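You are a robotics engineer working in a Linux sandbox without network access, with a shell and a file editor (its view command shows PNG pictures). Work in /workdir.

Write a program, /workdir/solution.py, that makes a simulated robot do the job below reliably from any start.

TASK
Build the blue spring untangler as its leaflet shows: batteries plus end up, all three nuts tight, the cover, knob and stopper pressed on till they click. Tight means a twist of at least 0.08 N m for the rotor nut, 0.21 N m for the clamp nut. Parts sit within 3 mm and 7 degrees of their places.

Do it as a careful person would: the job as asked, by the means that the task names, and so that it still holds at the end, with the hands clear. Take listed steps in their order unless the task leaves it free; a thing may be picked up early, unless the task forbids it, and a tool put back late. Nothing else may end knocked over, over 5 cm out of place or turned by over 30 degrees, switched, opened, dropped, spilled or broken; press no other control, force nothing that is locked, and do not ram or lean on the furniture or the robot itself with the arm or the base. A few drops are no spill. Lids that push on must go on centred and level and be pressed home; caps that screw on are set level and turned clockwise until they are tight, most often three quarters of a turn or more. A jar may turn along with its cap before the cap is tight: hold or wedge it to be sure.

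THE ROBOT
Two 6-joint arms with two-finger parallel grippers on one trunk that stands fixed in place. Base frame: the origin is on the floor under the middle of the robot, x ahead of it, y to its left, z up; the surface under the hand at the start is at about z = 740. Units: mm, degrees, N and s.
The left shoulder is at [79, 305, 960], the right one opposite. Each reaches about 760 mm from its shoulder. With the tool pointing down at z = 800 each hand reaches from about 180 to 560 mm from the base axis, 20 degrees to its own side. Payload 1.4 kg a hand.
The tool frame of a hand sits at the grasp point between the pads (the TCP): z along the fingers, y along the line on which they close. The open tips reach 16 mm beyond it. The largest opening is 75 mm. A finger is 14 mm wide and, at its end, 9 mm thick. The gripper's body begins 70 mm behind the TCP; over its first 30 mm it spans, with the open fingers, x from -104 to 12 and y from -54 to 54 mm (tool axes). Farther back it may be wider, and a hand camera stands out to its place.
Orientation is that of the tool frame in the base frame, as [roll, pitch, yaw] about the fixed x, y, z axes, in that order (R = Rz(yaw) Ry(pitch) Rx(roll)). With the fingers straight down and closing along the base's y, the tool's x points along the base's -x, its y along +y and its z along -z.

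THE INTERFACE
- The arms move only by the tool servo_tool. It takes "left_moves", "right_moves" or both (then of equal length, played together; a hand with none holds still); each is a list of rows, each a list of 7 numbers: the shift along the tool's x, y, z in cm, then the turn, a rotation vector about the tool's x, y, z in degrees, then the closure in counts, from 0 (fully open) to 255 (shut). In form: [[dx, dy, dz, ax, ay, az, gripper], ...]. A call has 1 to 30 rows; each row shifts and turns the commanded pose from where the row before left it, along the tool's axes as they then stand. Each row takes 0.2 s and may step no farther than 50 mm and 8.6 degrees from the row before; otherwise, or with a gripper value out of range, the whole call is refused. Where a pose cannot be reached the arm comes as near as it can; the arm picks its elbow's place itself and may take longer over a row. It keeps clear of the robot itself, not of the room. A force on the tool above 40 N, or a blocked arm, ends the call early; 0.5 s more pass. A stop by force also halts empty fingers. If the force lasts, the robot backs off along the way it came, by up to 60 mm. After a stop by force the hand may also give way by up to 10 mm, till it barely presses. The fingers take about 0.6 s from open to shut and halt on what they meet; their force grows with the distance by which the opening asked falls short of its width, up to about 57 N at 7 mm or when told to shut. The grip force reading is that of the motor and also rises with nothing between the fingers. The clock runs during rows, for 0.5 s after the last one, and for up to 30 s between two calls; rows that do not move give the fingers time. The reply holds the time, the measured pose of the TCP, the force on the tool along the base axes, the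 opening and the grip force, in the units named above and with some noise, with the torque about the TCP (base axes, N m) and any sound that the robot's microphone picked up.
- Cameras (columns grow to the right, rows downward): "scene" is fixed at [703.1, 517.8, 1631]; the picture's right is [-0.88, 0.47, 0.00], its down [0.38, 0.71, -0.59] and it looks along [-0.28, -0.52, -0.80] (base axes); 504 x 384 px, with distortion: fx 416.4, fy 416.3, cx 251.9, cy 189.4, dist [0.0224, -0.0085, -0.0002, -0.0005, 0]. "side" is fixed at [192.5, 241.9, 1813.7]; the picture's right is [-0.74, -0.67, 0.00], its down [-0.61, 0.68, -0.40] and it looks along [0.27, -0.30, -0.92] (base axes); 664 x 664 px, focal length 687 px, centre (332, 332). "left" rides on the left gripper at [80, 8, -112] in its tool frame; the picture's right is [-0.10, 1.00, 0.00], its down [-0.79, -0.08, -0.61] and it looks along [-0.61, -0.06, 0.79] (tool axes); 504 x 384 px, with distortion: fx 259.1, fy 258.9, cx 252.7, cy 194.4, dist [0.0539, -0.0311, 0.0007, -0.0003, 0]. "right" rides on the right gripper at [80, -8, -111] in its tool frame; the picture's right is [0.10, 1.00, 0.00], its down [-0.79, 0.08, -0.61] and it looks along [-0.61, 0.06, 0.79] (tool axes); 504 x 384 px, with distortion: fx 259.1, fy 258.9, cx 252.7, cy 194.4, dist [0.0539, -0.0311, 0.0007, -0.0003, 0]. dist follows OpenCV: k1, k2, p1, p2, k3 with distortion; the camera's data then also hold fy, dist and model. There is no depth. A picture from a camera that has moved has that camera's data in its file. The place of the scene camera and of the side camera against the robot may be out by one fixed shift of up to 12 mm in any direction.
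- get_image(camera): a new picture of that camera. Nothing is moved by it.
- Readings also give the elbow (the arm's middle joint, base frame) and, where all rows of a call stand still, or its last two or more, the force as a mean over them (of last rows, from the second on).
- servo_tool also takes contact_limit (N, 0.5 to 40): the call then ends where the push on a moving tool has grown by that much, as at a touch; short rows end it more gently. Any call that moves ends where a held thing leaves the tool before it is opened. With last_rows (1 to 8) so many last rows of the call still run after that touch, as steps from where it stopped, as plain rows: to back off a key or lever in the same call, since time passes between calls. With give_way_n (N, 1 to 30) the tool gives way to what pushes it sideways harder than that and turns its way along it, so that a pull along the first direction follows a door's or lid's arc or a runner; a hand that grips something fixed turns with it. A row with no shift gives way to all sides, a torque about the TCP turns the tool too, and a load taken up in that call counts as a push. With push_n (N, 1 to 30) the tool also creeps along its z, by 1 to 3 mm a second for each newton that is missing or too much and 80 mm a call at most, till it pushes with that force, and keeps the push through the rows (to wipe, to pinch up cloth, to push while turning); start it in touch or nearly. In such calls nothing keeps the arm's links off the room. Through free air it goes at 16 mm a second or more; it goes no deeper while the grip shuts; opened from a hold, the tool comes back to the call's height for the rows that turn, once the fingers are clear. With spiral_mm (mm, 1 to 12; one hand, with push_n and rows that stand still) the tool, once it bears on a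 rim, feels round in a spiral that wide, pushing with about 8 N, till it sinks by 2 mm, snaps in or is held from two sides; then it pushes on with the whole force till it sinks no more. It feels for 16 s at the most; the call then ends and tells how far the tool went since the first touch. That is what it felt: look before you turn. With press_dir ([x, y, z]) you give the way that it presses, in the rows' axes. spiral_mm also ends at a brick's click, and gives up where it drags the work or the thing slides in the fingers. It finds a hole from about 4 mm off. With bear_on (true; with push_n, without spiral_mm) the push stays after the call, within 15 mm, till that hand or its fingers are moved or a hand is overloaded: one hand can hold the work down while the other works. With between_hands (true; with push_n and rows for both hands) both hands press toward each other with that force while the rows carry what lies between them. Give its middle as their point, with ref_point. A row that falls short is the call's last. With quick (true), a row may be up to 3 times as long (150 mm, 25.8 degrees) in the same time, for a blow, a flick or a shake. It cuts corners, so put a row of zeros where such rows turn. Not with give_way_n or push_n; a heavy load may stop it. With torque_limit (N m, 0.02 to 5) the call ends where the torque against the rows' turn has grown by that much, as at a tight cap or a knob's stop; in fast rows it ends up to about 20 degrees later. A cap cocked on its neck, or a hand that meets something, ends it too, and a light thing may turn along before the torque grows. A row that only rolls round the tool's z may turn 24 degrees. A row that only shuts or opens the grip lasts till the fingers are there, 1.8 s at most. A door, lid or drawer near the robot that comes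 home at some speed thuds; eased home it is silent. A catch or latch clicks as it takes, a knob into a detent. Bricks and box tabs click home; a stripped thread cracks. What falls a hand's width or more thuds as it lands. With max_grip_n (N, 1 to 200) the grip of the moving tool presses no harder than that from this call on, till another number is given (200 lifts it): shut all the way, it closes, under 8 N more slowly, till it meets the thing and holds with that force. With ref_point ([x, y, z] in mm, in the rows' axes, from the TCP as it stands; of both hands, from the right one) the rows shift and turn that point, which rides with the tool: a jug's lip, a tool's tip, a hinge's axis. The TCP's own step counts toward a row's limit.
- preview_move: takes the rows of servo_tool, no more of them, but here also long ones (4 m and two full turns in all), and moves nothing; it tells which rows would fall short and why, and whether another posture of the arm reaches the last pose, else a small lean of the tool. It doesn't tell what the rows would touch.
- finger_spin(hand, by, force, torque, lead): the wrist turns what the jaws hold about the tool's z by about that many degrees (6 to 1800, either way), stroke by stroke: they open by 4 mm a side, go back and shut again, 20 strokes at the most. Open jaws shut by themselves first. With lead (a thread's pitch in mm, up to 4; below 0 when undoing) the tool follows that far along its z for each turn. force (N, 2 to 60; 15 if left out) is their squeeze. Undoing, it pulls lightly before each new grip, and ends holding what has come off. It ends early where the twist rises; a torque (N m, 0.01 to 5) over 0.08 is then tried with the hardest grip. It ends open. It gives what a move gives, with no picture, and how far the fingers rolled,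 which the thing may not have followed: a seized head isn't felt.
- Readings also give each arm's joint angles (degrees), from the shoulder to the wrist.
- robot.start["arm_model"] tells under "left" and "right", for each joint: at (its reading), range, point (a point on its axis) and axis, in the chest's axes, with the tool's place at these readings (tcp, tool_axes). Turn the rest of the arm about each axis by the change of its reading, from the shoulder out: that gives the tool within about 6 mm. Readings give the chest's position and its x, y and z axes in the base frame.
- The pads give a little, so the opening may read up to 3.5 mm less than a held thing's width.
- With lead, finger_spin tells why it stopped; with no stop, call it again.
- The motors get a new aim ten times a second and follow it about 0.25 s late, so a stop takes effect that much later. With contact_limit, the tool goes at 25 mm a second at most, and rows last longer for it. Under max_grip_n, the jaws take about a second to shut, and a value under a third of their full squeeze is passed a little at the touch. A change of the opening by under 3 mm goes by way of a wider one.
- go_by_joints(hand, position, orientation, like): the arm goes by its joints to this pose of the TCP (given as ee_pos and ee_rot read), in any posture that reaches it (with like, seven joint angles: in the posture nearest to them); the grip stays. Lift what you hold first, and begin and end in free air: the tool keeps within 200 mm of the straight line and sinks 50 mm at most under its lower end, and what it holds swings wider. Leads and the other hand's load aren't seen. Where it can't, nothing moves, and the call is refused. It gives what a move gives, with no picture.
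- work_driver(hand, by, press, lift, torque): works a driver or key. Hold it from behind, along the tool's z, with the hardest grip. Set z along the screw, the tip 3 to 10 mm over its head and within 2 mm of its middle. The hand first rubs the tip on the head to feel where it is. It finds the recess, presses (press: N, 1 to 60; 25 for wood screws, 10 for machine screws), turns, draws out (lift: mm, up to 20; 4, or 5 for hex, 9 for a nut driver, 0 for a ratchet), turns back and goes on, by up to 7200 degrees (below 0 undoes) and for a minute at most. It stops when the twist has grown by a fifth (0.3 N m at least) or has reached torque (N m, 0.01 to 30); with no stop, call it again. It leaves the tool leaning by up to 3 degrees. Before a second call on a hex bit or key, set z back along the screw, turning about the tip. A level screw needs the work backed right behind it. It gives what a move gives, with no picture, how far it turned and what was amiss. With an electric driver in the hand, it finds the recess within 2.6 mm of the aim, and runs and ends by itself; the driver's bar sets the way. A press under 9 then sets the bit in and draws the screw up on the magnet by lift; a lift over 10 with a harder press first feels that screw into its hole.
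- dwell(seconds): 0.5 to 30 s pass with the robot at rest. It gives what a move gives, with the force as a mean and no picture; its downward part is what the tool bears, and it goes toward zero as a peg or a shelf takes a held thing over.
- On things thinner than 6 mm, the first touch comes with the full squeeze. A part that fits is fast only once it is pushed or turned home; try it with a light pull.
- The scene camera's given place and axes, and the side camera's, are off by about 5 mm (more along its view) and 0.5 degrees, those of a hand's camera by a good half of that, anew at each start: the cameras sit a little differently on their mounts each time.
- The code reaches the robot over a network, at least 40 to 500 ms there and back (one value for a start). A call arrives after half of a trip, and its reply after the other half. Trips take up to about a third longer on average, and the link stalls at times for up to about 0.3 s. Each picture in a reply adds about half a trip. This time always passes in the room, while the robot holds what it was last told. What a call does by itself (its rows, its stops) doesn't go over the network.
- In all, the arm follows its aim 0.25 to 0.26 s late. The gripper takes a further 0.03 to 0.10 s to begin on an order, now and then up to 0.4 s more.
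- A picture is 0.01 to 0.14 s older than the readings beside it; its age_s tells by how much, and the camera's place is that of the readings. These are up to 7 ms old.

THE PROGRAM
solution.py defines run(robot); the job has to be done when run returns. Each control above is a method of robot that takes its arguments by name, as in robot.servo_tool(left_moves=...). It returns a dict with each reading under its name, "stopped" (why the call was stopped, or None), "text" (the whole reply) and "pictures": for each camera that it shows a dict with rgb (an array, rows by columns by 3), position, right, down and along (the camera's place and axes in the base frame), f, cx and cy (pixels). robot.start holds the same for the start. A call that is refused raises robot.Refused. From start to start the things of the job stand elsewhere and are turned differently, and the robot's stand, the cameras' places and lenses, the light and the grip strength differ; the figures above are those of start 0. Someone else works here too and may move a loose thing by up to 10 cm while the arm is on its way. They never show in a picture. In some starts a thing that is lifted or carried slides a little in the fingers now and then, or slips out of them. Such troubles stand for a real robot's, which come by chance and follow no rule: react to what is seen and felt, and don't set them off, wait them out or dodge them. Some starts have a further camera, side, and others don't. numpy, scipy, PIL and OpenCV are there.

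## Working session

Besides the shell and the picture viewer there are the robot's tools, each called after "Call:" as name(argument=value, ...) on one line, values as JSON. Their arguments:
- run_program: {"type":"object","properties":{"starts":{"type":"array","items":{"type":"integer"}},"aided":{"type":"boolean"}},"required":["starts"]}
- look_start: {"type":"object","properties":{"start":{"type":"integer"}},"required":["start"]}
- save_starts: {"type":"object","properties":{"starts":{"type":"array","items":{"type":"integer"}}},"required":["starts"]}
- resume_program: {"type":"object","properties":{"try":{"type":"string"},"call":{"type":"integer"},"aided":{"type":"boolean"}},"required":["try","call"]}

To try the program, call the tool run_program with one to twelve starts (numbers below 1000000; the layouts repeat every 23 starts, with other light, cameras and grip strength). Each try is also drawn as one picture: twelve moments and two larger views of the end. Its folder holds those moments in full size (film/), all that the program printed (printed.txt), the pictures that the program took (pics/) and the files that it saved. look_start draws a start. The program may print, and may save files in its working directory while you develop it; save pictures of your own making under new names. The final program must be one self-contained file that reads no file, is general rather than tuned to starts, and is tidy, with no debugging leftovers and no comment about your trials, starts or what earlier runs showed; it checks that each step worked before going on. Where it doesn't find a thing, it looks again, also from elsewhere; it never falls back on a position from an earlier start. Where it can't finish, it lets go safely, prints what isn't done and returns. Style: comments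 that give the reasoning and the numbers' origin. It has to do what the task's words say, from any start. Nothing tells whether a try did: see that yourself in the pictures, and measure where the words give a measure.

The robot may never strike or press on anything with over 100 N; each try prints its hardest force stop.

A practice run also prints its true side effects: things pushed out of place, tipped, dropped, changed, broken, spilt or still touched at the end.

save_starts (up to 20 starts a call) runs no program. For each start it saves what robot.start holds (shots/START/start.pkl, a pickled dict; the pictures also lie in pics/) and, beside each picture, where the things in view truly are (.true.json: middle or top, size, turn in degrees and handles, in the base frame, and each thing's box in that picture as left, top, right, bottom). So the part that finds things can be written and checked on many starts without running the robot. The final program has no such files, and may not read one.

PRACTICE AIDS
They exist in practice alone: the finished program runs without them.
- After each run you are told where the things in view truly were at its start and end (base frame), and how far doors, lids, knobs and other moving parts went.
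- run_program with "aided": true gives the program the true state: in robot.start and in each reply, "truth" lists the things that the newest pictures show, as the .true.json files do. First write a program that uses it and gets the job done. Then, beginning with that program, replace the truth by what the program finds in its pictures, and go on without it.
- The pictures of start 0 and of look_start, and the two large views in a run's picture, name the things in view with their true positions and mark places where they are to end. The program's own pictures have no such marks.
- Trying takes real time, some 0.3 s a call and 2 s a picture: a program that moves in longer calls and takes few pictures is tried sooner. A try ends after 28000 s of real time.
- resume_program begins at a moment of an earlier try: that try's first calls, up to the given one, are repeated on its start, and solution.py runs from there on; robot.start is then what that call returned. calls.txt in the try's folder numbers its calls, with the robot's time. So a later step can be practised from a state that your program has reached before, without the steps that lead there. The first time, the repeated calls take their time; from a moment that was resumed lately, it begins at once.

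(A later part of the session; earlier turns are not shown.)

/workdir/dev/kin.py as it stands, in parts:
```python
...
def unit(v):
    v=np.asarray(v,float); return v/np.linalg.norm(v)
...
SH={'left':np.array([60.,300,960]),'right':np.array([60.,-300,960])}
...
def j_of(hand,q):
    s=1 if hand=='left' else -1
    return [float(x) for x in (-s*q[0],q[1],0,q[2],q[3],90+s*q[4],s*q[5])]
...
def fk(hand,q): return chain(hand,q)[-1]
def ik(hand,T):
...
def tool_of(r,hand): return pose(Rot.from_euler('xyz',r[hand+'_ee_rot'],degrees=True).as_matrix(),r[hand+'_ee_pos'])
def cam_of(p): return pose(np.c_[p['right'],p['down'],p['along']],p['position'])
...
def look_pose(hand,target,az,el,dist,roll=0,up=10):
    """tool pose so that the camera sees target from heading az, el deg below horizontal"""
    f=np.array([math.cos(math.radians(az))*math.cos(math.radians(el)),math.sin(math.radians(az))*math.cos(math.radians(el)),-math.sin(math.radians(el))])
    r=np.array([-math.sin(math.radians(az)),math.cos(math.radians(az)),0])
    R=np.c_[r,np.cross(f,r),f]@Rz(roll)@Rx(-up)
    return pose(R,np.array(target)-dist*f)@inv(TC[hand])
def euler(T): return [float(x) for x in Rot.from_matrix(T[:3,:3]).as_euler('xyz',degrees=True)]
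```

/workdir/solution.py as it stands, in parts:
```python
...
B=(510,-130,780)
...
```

```bash
cd /workdir; cat runs/005_start0/printed.txt | cut -c1-200 | head -75; ls runs/005_start0/pics/*.png; python3 -c "
import cv2,glob,numpy as np
fs=sorted(glob.glob('runs/005_start0/pics/0*_right.png'))[1:]
ims=[cv2.imread(f) for f in fs]
while len(ims)<16: ims.append(ims[0]*0)
cv2.imwrite('v/a.png',np.vstack([np.hstack(ims[i*4:i*4+4]) for i in range(4)]))
"
```

```text
/workdir/runs/005_start0 ['Refused', 'start']
right t 1.4 real 1.1 None err [-1.9  0.1  0.6] [ 0.4  0.  -0.6] dq [-0.1 -0.6  0.8 -0.4  0.3 -0.6] [-3.0, -0.7, -0.6]
 img ['stopped', 'text', 'taken', 'pictures'] 1.6 ['right']
right t 3.4 real 1.0 None err [0.5 0.7 3. ] [ 0.1 -1.  -0.1] dq [ 0.1 -0.8  0.7 -0.8 -0.2 -0.3] [-2.2, 0.2, -0.7]
 img ['stopped', 'text', 'taken', 'pictures'] 1.5 ['right']
right t 5.5 real 1.0 None err [ 1.5 -0.3 -0.7] [0.4 0.2 0.1] dq [-0.3  0.4 -0.5  0.1  0.5  0.4] [4.3, 1.8, 1.1]
 img ['stopped', 'text', 'taken', 'pictures'] 1.7 ['right']
no ik
right t 7.8 real 1.6 None err [-0.7  0.5 -4.8] [-0.7  1.2 -0.4] dq [ 0.2  1.2 -0.8  0.9 -0.6 -0.5] [3.2, 2.1, -0.2]
 img ['stopped', 'text', 'taken', 'pictures'] 1.5 ['right']
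right t 9.8 real 1.8 None err [0.  0.7 3.3] [-0.2 -0.8 -0.2] dq [ 0.2 -0.9  0.7 -0.7 -0.4 -0.3] [-1.9, 1.3, 0.9]
 img ['stopped', 'text', 'taken', 'pictures'] 1.7 ['right']
right t 12.3 real 1.6 None err [-2.3 -1.2 -5.8] [-0.5  1.4  0.2] dq [-0.1  1.  -0.5  0.7  0.4  0.3] [-0.4, -0.6, -1.4]
 img ['stopped', 'text', 'taken', 'pictures'] 1.7 ['right']
right t 14.8 real 1.5 None err [4.6 2.9 6.9] [ 0.8 -2.1 -0.4] dq [ 0.1 -1.9  1.9 -2.3 -0.3 -0.5] [-7.6, -3.6, -1.6]
 img ['stopped', 'text', 'taken', 'pictures'] 1.6 ['right']
right t 17.0 real 1.5 None err [-2.5 -4.  -7.6] [-1.5  1.6  0.5] dq [-0.   1.6 -0.8  1.3 -0.5  0.6] [5.9, 2.8, 0.0]
 img ['stopped', 'text', 'taken', 'pictures'] 1.4 ['right']
right t 19.0 real 1.4 None err [-0.3 -3.3 -1.5] [-0.5  0.1  0.4] dq [-0.2 -0.1  0.6 -0.3 -0.4  0.6] [-7.0, -2.7, -2.6]
 img ['stopped', 'text', 'taken', 'pictures'] 1.6 ['right']
right t 21.4 real 1.4 None err [ 1.4 -1.2 -2.1] [-0.7  0.5 -0.3] dq [ 0.2  1.  -0.8  0.2 -0.8 -0.4] [3.5, 0.4, -1.8]
 img ['stopped', 'text', 'taken', 'pictures'] 1.6 ['right']
right t 23.6 real 1.7 None err [-1.1 -1.   3.9] [-0.1 -0.4  0.4] dq [-0.1 -0.8  0.7 -0.3  0.3  0.5] [-5.6, -1.5, -0.7]
 img ['stopped', 'text', 'taken', 'pictures'] 1.6 ['right']
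right t 25.5 real 0.9 None err [ 1.  -0.7  6. ] [ 0.1 -1.  -0.9] dq [ 0.  -1.   0.8 -0.9 -0.7 -0.6] [-5.6, -1.7, -1.3]
 img ['stopped', 'text', 'taken', 'pictures'] 1.6 ['right']
right t 27.4 real 1.0 None err [ 2.2 -0.5  3.9] [ 0.2 -1.1 -1.1] dq [ 0.1 -1.   1.6 -1.6 -0.9 -0.7] [-9.1, -3.4, -1.6]
 img ['stopped', 'text', 'taken', 'pictures'] 1.4 ['right']
right t 29.3 real 1.0 None err [ -1.5 -10.7 -13.3] [-0.1  1.8 -0.5] dq [-1.1  1.9 -1.1  1.   0.4  0.5] [6.4, -0.3, -1.1]
 img ['stopped', 'text', 'taken', 'pictures'] 1.4 ['right']
right t 31.4 real 1.8 None err [ 3.3 -0.2  9.7] [ 0.2 -1.4 -0.6] dq [-0.  -1.3  0.6 -0.8 -0.5 -0.5] [-8.8, -2.0, -1.1]
 img ['stopped', 'text', 'taken', 'pictures'] 1.8 ['right']
time_s: 31.4
left_ee_pos: [304.9, 381.7, 972.7]
left_ee_rot: [179.0, -1.3, 180.0]
left_wrist_force: [-0.3, 0.5, -0.6]
left_ft_torque: [-0.01, 0.0, -0.03]
left_width: 74.8
left_grasp_force: 0.1
left_joint angles: [-15.0, 7.0, 0.0, 99.0, 74.9, 91.3, -15.0]
left_elbow: [109.9, 315.2, 1224.2]
right_ee_pos: [621.2, -139.3, 885.0]
right_ee_rot: [177.1, 28.4, -171.9]
right_wrist_force: [-8.8, -2.0, -1.1]
right_ft_torque: [0.06, -0.08, -0.03]
right_width: 75.2
right_grasp_force: 0.0
right_joint angles: [15.7, 64.6, 0.0, 29.0, 57.7, 90.8, 6.7]
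right_elbow: [309.7, -230.8, 1075.6]
chest position: [0.2, -0.0, 959.9]
chest axes: [[1.0, 0.0, 0.0], [0.0, 1.0, 0.0], [0.0, 0.0, 1.0]]
taken
right t 34.0 real 1.4 None err [-1.6  0.7 -1.9] [-0.3  1.6 -0.2] dq [ 0.4  1.2 -0.7  1.1 -0.4 -0.5] [3.5, -0.5, 0.3]
[0, 0, 0, 0, 0, 0, 0] 3 35.5 1.2 [330.5, -330.1, 929.3] [-179.7, -1.3, 179.7] [3.6, -0.6, 0.5] 75.2 0.1 []
[0, 0, 1, 0, 0, 0, 0] 3 37.0 1.1 [330.0, -330.2, 902.3] [-179.6, 0.0, 179.8] [0.6, -0.2, 0.7] 75.2 0.0 []
[0, 0, 0, 0, 0, 0, 0] 3 38.5 1.6 [329.8, -330.2, 902.4] [-179.6, -0.1, 179.8] [0.6, -0.4, 0.5] 75.2 0.0 []
[0, 0, -1, 0, 0, 0, 0] 3 40.0 1.3 [328.8, -329.8, 923.2] [-179.7, -0.7, 179.8] [-0.1, 0.5, -1.8] 75.2 0.1 []
[0, 0, 0, 0, 0, 0, 0] 3 41.5 1.4 [329.0, -329.8, 923.3] [-179.7, -0.7, 179.8] [0.9, -0.2, -2.1] 75.2 0.0 []
[0.1, 0, 0, 0, 0, 0, 0] 1 42.6 1.1 [328.9, -329.3, 923.9] [-179.7, -0.6, 179.9] [-1.8, -0.1, -1.5] 75.2 0.1 []
[0.1, 0, 0, 0, 0, 0, 0] 1 43.9 1.5 [329.0, -330.0, 925.3] [-179.6, -0.3, 179.7] [0.4, 0.8, -0.3] 75.2 0.0 []
[0.1, 0, 0, 0, 0, 0, 0] 1 45.0 0.9 [329.0, -330.0, 925.4] [-179.6, -0.3, 179.7] [0.1, 0.2, -0.5] 75.2 0.1 []
[0.1, 0, 0, 0, 0, 0, 0] 1 46.1 0.9 [329.0, -330.2, 926.1] [-179.6, -0.1, 179.7] [0.9, 0.4, -0.7] 75.2 0.1 []
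[0.1, 0, 0, 0, 0, 0, 0] 1 47.1 0.8 [329.2, -330.2, 927.6] [-179.6, 0.2, 179.8] [1.5, -1.0, 0.7] 75.2 0.1 []
[0, 0.1, 0, 0, 0, 0, 0] 1 48.4 0.9 [329.2, -329.5, 927.5] [-179.6, 0.2, 179.8] [1.5, 0.4, 0.2] 75.2 0.0 []
[0, 0.1, 0, 0, 0, 0, 0] 1 49.5 1.5 [328.9, -329.3, 927.6] [-179.6, 0.2, 179.9] [3.3, 0.1, 1.2] 75.2 0.1 []
[0, 0.1, 0, 0, 0, 0, 0] 1 50.6 0.8 [328.2, -328.8, 927.7] [-179.6, 0.1, 179.9] [1.4, 0.0, -1.0] 75.2 0.1 []
[0, 0.1, 0, 0, 0, 0, 0] 1 51.8 0.9 [328.3, -328.4, 927.7] [-179.6, 0.1, -180.0] [2.4, -1.0, 0.2] 75.2 0.1 []
[0, 0, 0, 0, 0, 0, 128] 1 53.1 1.0 [328.1, -328.1, 927.6] [-179.7, 0.1, -180.0] [1.0, -0.8, 0.1] 37.1 0.0 []
[0, 0, 0, 0, 0, 0, 255] 1 54.5 1.3 [328.1, -327.1, 927.7] [-179.7, 0.1, -180.0] [0.8, -1.1, -0.3] 0.1 43.9 []
time_s: 54.5
left_ee_pos: [305.0, 381.5, 972.7]
left_ee_rot: [179.0, -1.3, 180.0]
left_wrist_force: [0.0, 0.4, -0.6]
left_mean force: [0.01, 0.09, 0.05]
left_ft_torque: [0.0, -0.01, 0.02]
runs/005_start0/pics/000_left.png
runs/005_start0/pics/000_right.png
runs/005_start0/pics/000_scene.png
runs/005_start0/pics/000_side.png
runs/005_start0/pics/002_right.png
runs/005_start0/pics/004_right.png
runs/005_start0/pics/007_right.png
runs/005_start0/pics/009_right.png
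runs/005_start0/pics/011_right.png
runs/005_start0/pics/014_right.png
runs/005_start0/pics/016_right.png
runs/005_start0/pics/018_right.png
runs/005_start0/pics/021_right.png
runs/005_start0/pics/023_right.png
runs/005_start0/pics/025_right.png
runs/005_start0/pics/028_right.png
runs/005_start0/pics/030_right.png
runs/005_start0/pics/032_right.png
runs/005_start0/pics/035_right.png
runs/005_start0/pics/057_right.png
```

View /workdir/v/a.png

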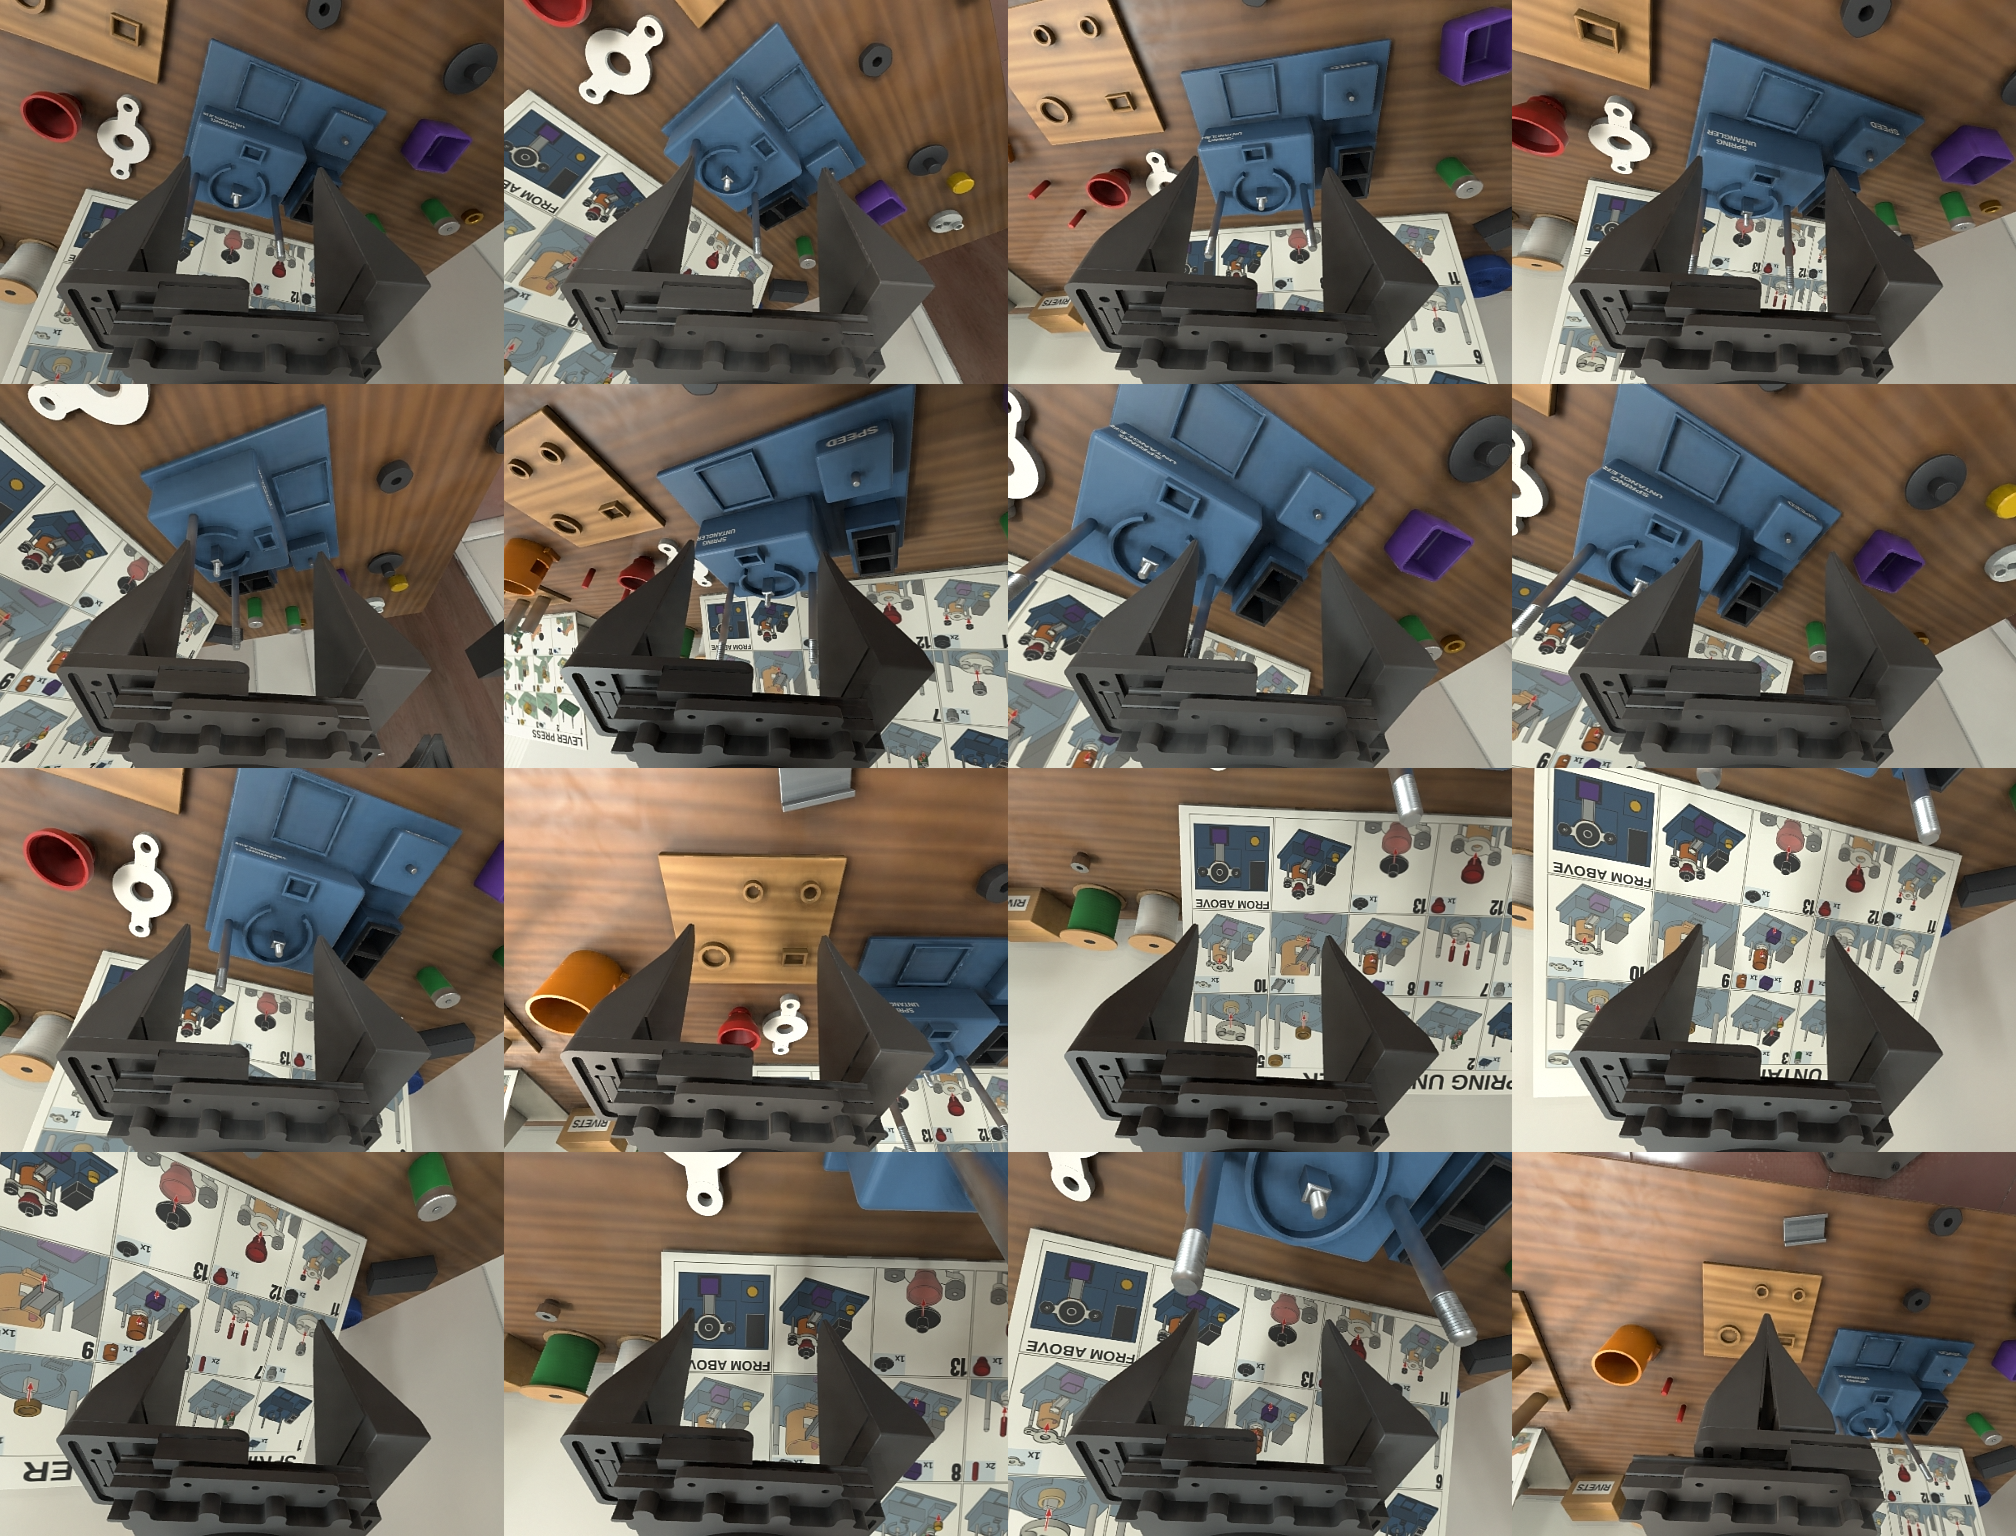

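```bash
cd /workdir; python3 -c "
import cv2,glob,numpy as np
def g(n,x0,y0,x1,y1,k=4,rot=True):
    im=cv2.imread(f'runs/005_start0/pics/{n}_right.png')[y0:y1,x0:x1]
    im=cv2.resize(im,None,fx=k,fy=k,interpolation=cv2.INTER_CUBIC)
    return im[::-1,::-1] if rot else im
a=g('028',20,0,460,250,4);b=g('030',0,0,440,230,4)
cv2.imwrite('v/a.png',np.vstack([a,b]))
a=g('016',40,0,400,250,5);b=g('035',0,0,504,200,4)[:,:1800]
cv2.imwrite('v/b.png',(255*(np.vstack([a,b[:700]])/255.)**.7).astype('uint8'))
"
```

```text
(no output)
```

View /workdir/v/a.png

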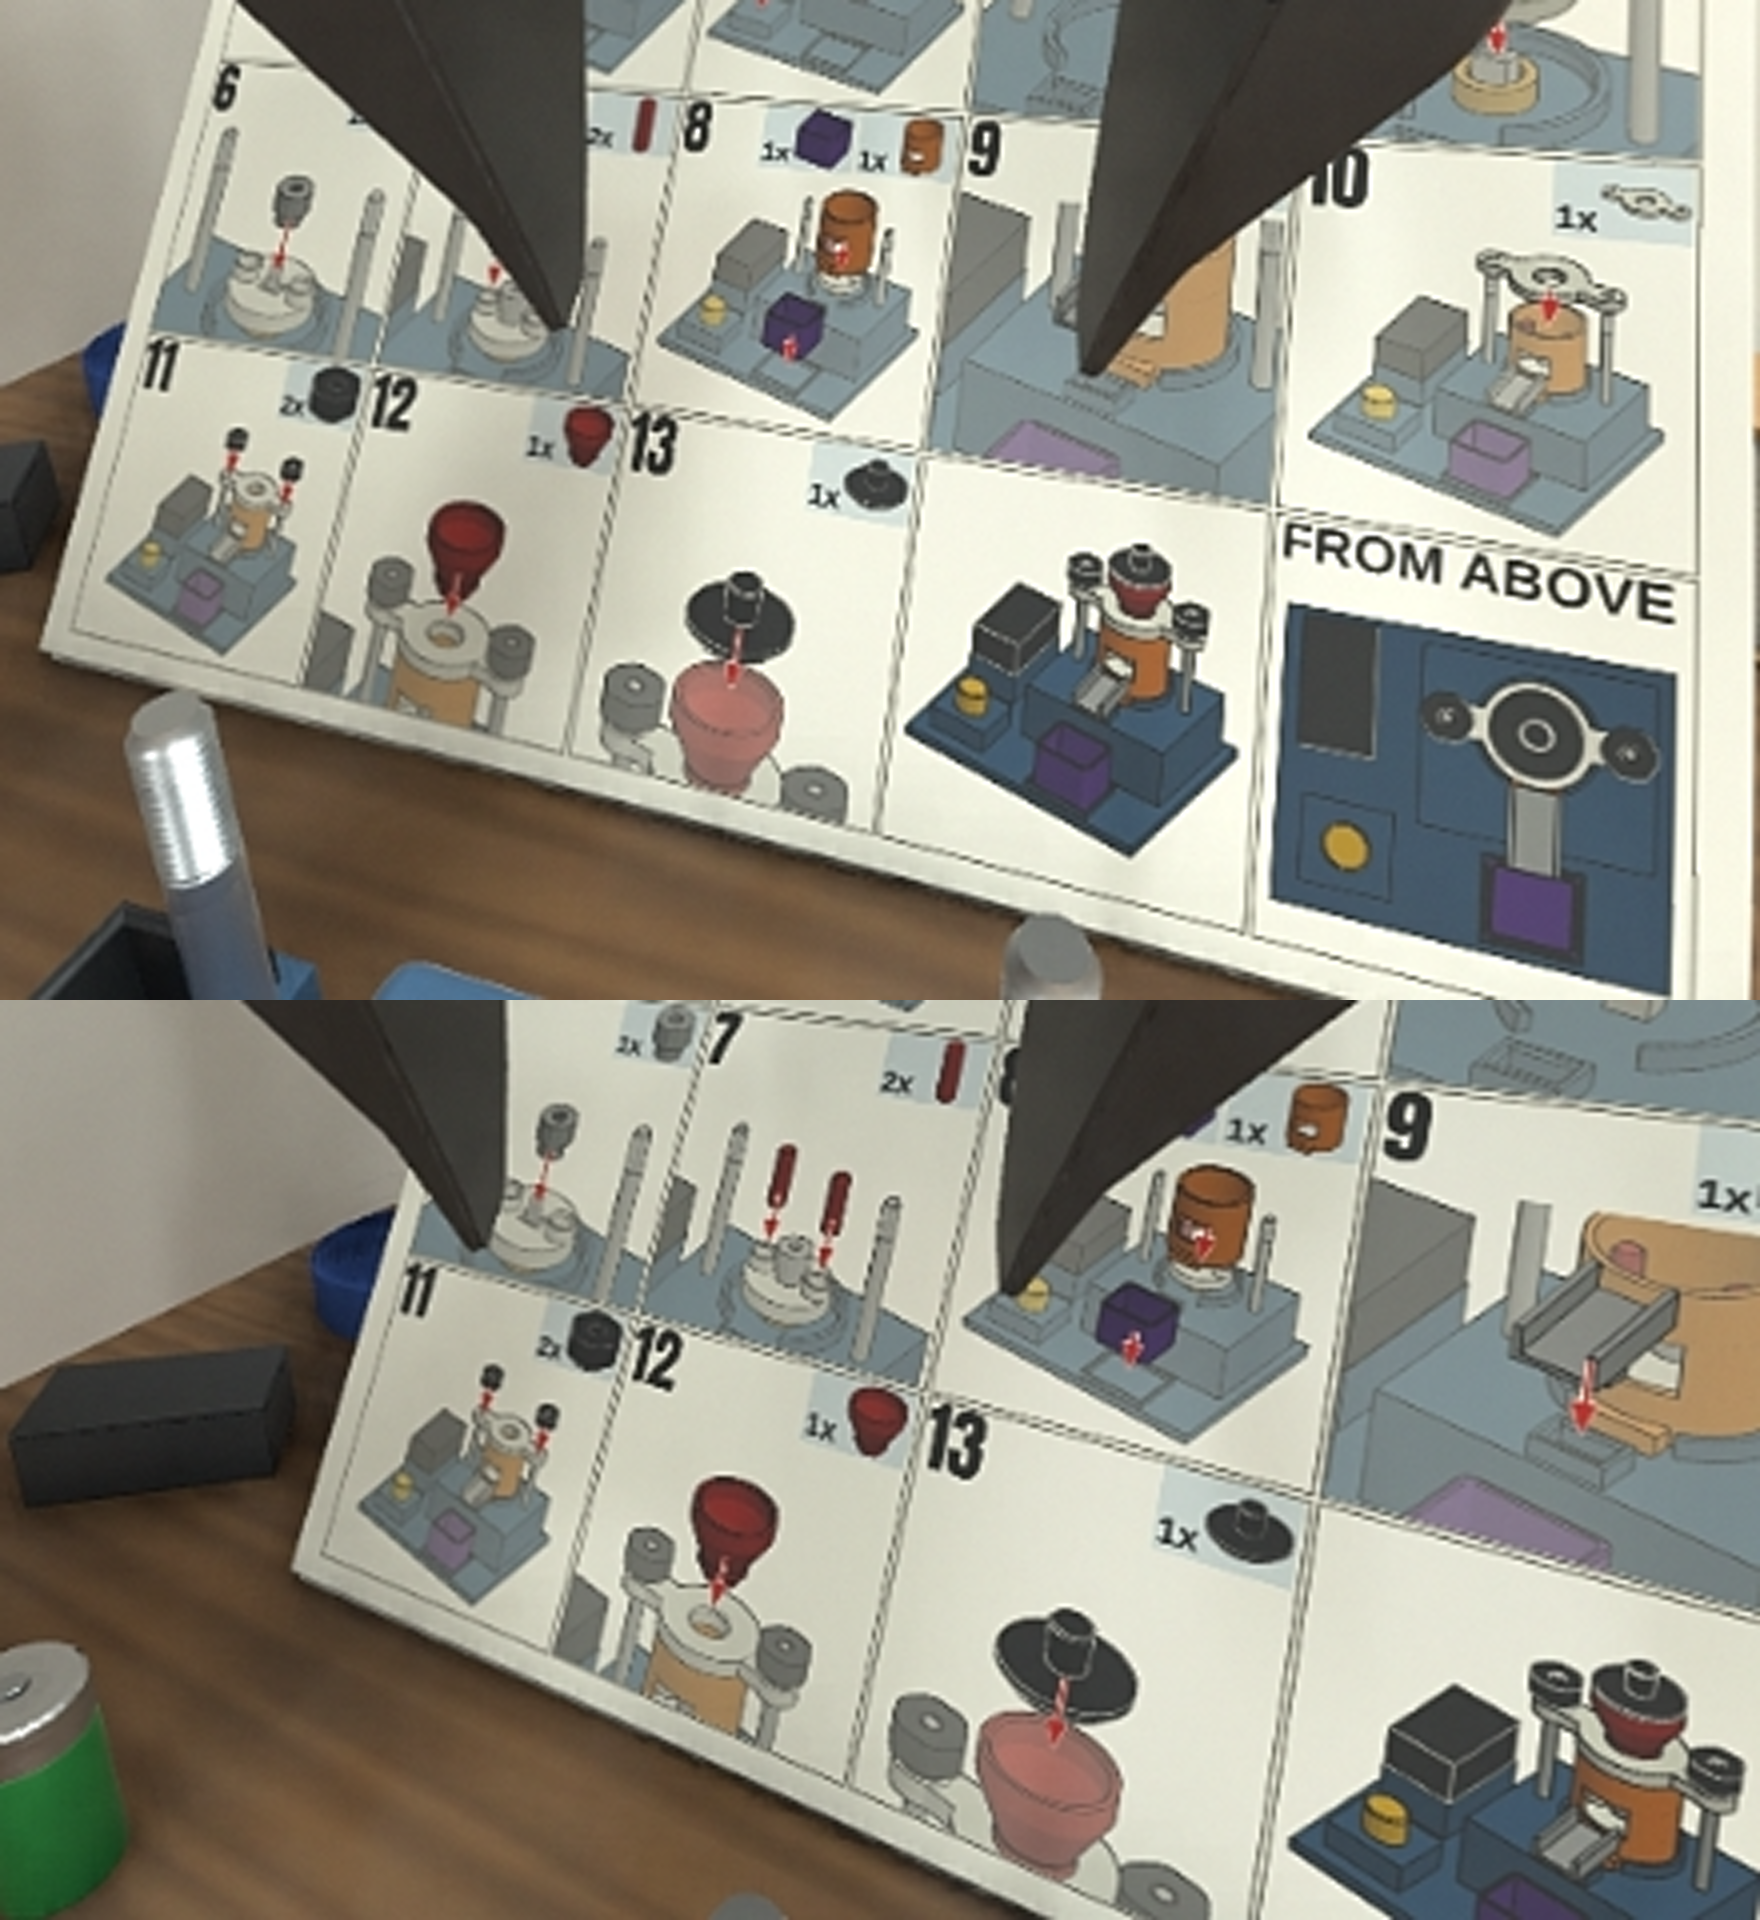

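View /workdir/v/b.png

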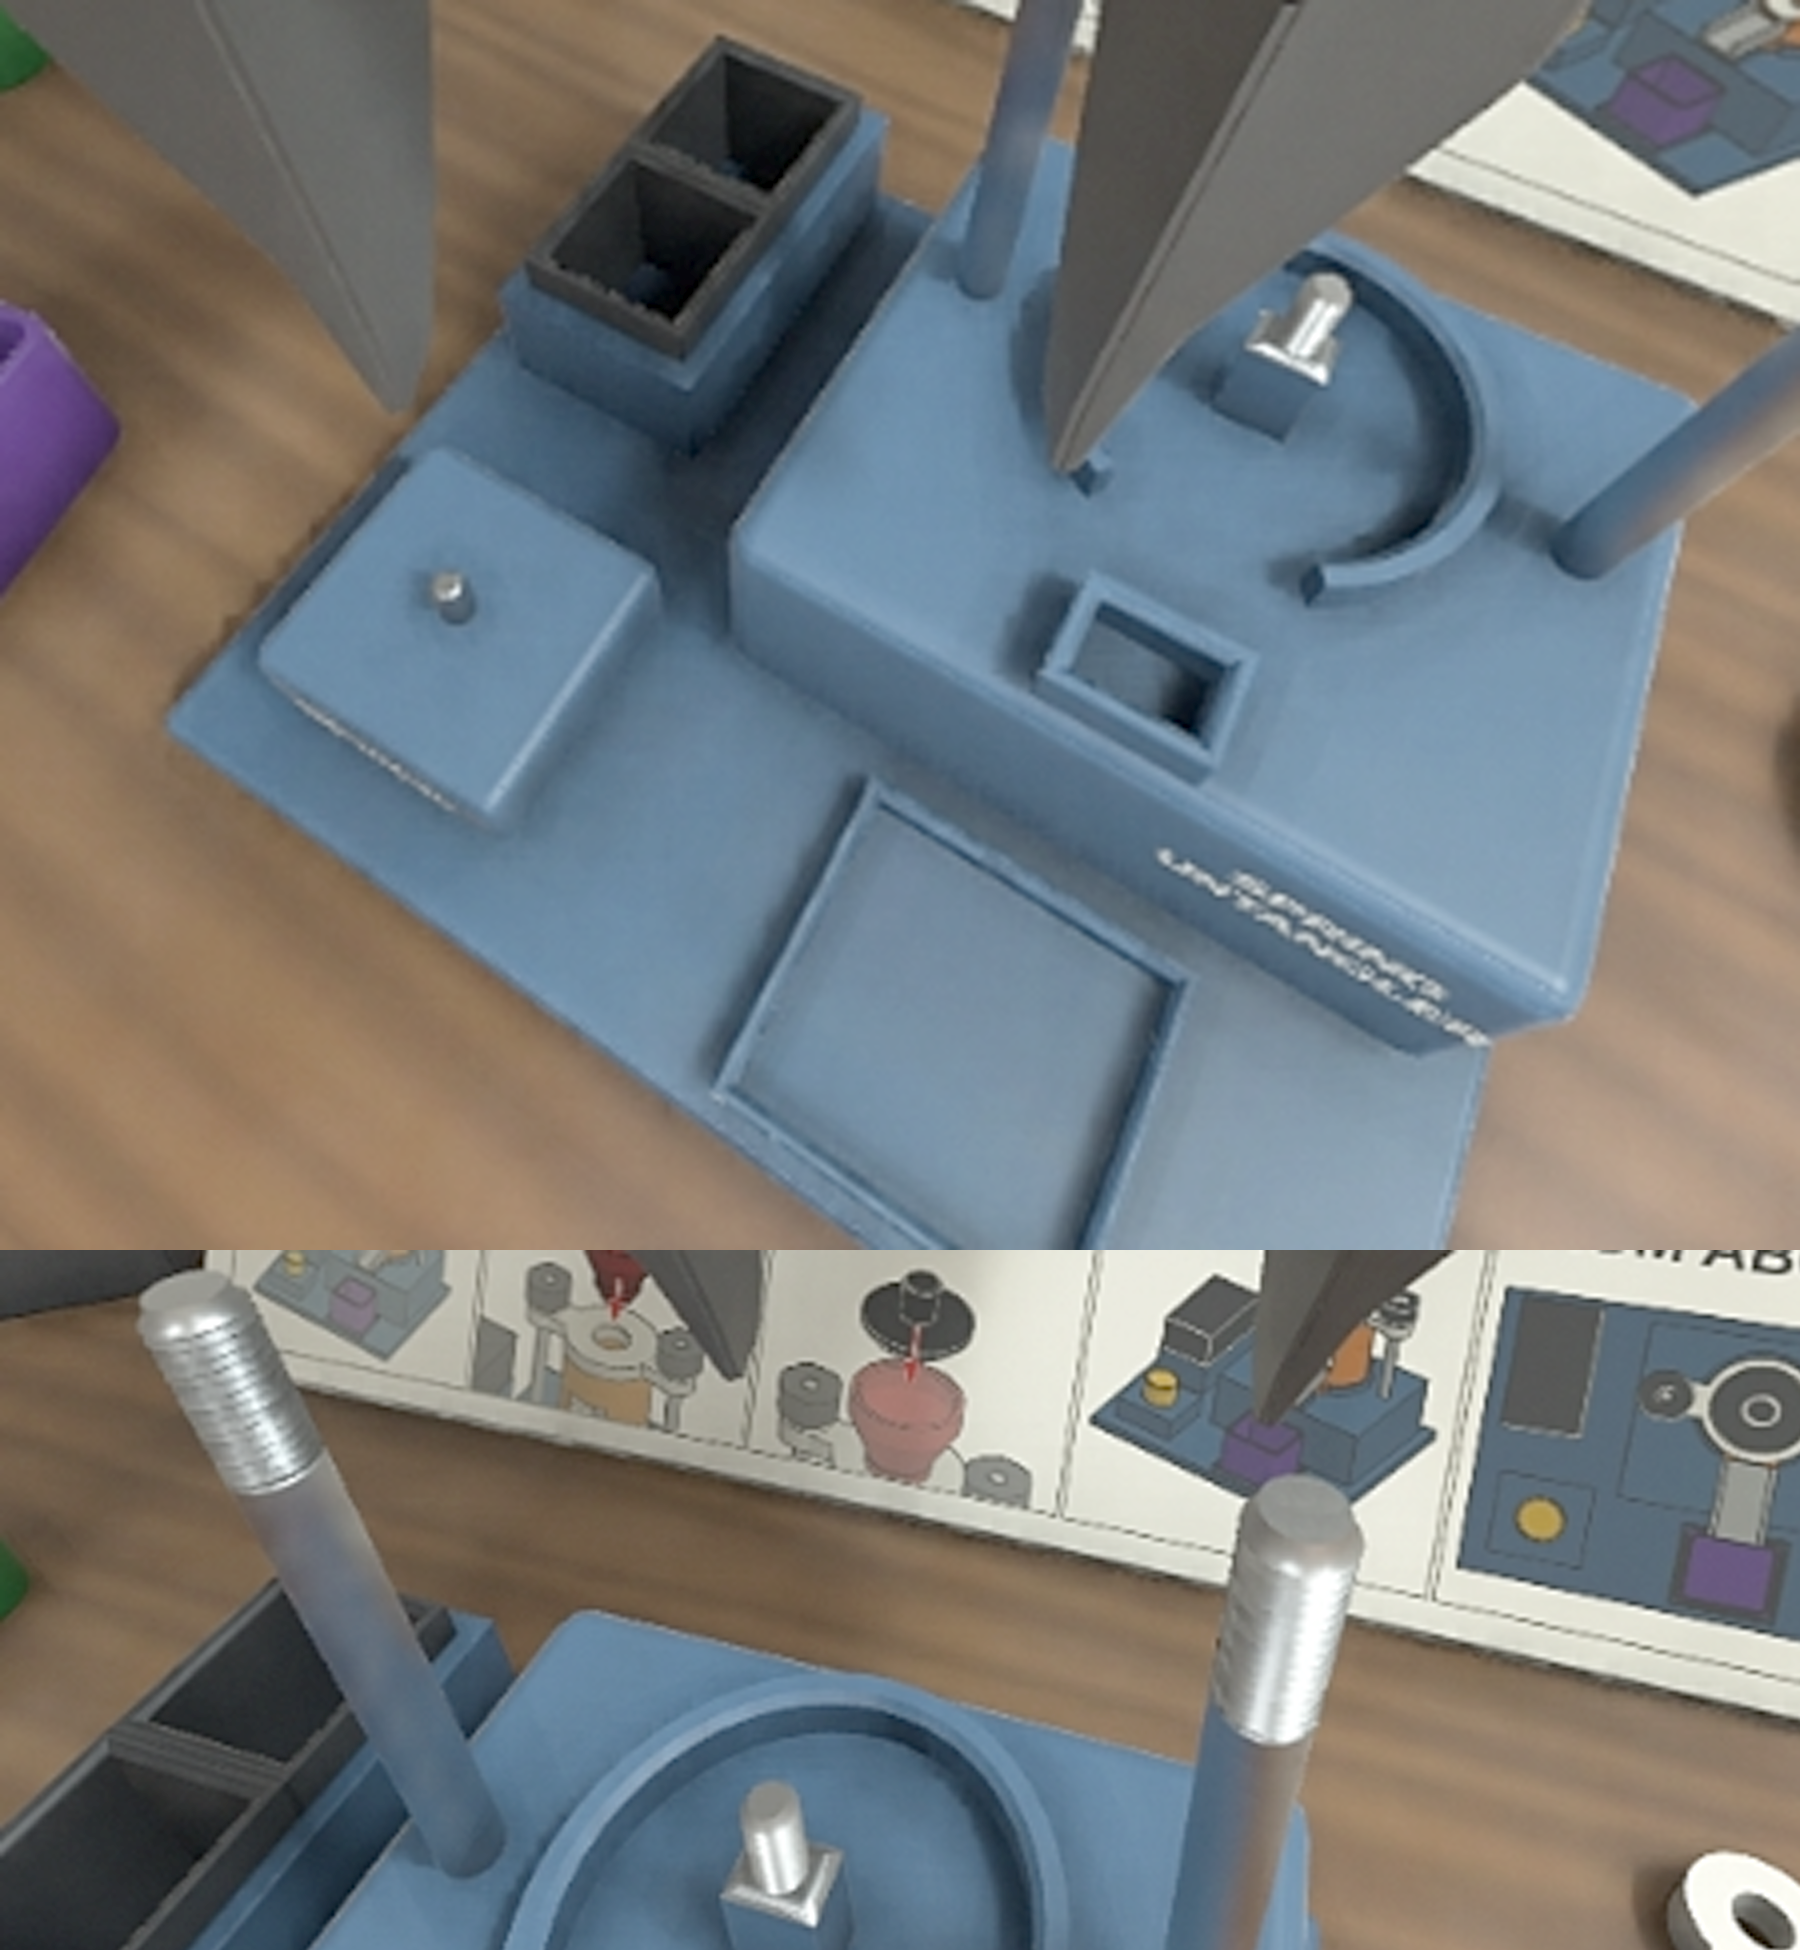

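```bash
cd /workdir; cat > dev/ex2.py <<'E'
LOG=[];LAST=[None];FR=[]
def run(robot):
    T0=time.time();print('wall',T0)
    p=robot.start['pictures']['scene']
    hsv=cv2.cvtColor(p['rgb'],cv2.COLOR_RGB2HSV)
    m=((hsv[...,0]>95)&(hsv[...,0]<112)&(hsv[...,1]>70)).astype(np.uint8)
    m=cv2.morphologyEx(m,cv2.MORPH_OPEN,np.ones((5,5)))
    n,l,st,c=cv2.connectedComponentsWithStats(m);u,v=c[1+np.argmax(st[1:,4])]
    r=cam_of(p)[:3,:3]@[(u-p['cx'])/p['f'],(v-p['cy'])/p['f'],1];B=p['position']+r*(765-p['position'][2])/r[2]
    things=robot.start['truth']
    cur={h:tool_of(robot.start,h) for h in SH}
    def go(h,T):
        q=ik(h,T)
        if q is None: return None
        try: r=robot.go_by_joints(hand=h,position=[float(x) for x in T[:3,3]],orientation=euler(T),like=j_of(h,q))
        except robot.Refused as e: print('refused',e);return None
        LAST[0]=r;cur[h]=T;FR.append((h,'go',q,{k:v for k,v in r.items() if k not in('text','truth')}));return r
    def snap(h,tag):
        r=robot.get_image(camera=h);LOG.append((h,tag,{k:v for k,v in LAST[0].items() if k!='text'},r['pictures'][h]));return r
    def safe(T):
        for pt in ((0,40,16),(0,-40,16),(0,0,16),(-104,54,-70),(-104,-54,-70),(12,54,-70),(12,-54,-70),(95,0,-105)):
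            w=T[:3,:3]@pt+T[:3,3]
            if w[2]<770: return False
            if abs(w[0]-B[0]-30)<110 and abs(w[1]-B[1]+20)<130 and w[2]<885: return False
            if w[0]>B[0]+110+(w[2]-740)*.5: return False
            for t in things:
                if np.hypot(w[0]-t['centre'][0],w[1]-t['centre'][1])<70 and w[2]<t['foot_top_z'][1]+20: return False
        return True
    def hop(h,T):
        if ik(h,T) is None or not safe(T): return None
        for X in (cur[h],T):
            if X[2,3]<890:
                U=X.copy();U[2,3]=900
                for k in range(8):
                    if ik(h,U) is not None: break
                    U[:2,3]-=15*unit((U[:3,3]-SH[h])[:2])
                if X is T or np.linalg.norm((cur[h]-T)[:3,3])>100:
                    if np.linalg.norm((cur[h]-T)[:3,3])>100: go(h,U)
        return go(h,T)
    park={h:fk(h,[45*s,-10,100,60,0,0]) for h,s in (('left',1),('right',-1))}
    for h in SH: go(h,park[h])
    for h in SH:
        a0=math.degrees(math.atan2(B[1]-SH[h][1],B[0]-SH[h][0]))
        for da,el,dist,roll in ((0,55,300,0),(35,50,290,0),(-35,50,290,0),(0,35,300,0),(0,20,330,0),(70,40,300,0),(-70,40,300,0),(0,45,300,25),(0,45,300,-25),(20,45,400,0),(-20,60,340,0),(0,65,300,0),(100,50,300,0),(-100,50,300,0)):
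            if hop(h,look_pose(h,B+[0,0,15],a0+da,el,dist,roll,12)): snap(h,'base')
        for t in things:
            c=np.array(t['centre'])
            if (c[1]>0)!=(h=='left'): continue
            a0=math.degrees(math.atan2(c[1]-SH[h][1],c[0]-SH[h][0]));k=0
            for da,el,dist in ((0,55,170),(50,35,150),(-50,35,150),(0,30,150),(0,40,180),(0,40,230),(30,30,230)):
                if k<2 and hop(h,look_pose(h,c,a0+da,el,dist,0,17)): snap(h,t['name']);k+=1
        U=cur[h].copy();U[2,3]=920;go(h,U)
        go(h,park[h])
    pickle.dump((robot.start,LOG,FR),open('log.pkl','wb'))
    print('wall',time.time()-T0,len(LOG))
E
cat dev/kin.py dev/ex2.py > solution.py
```

```text
(no output)
```

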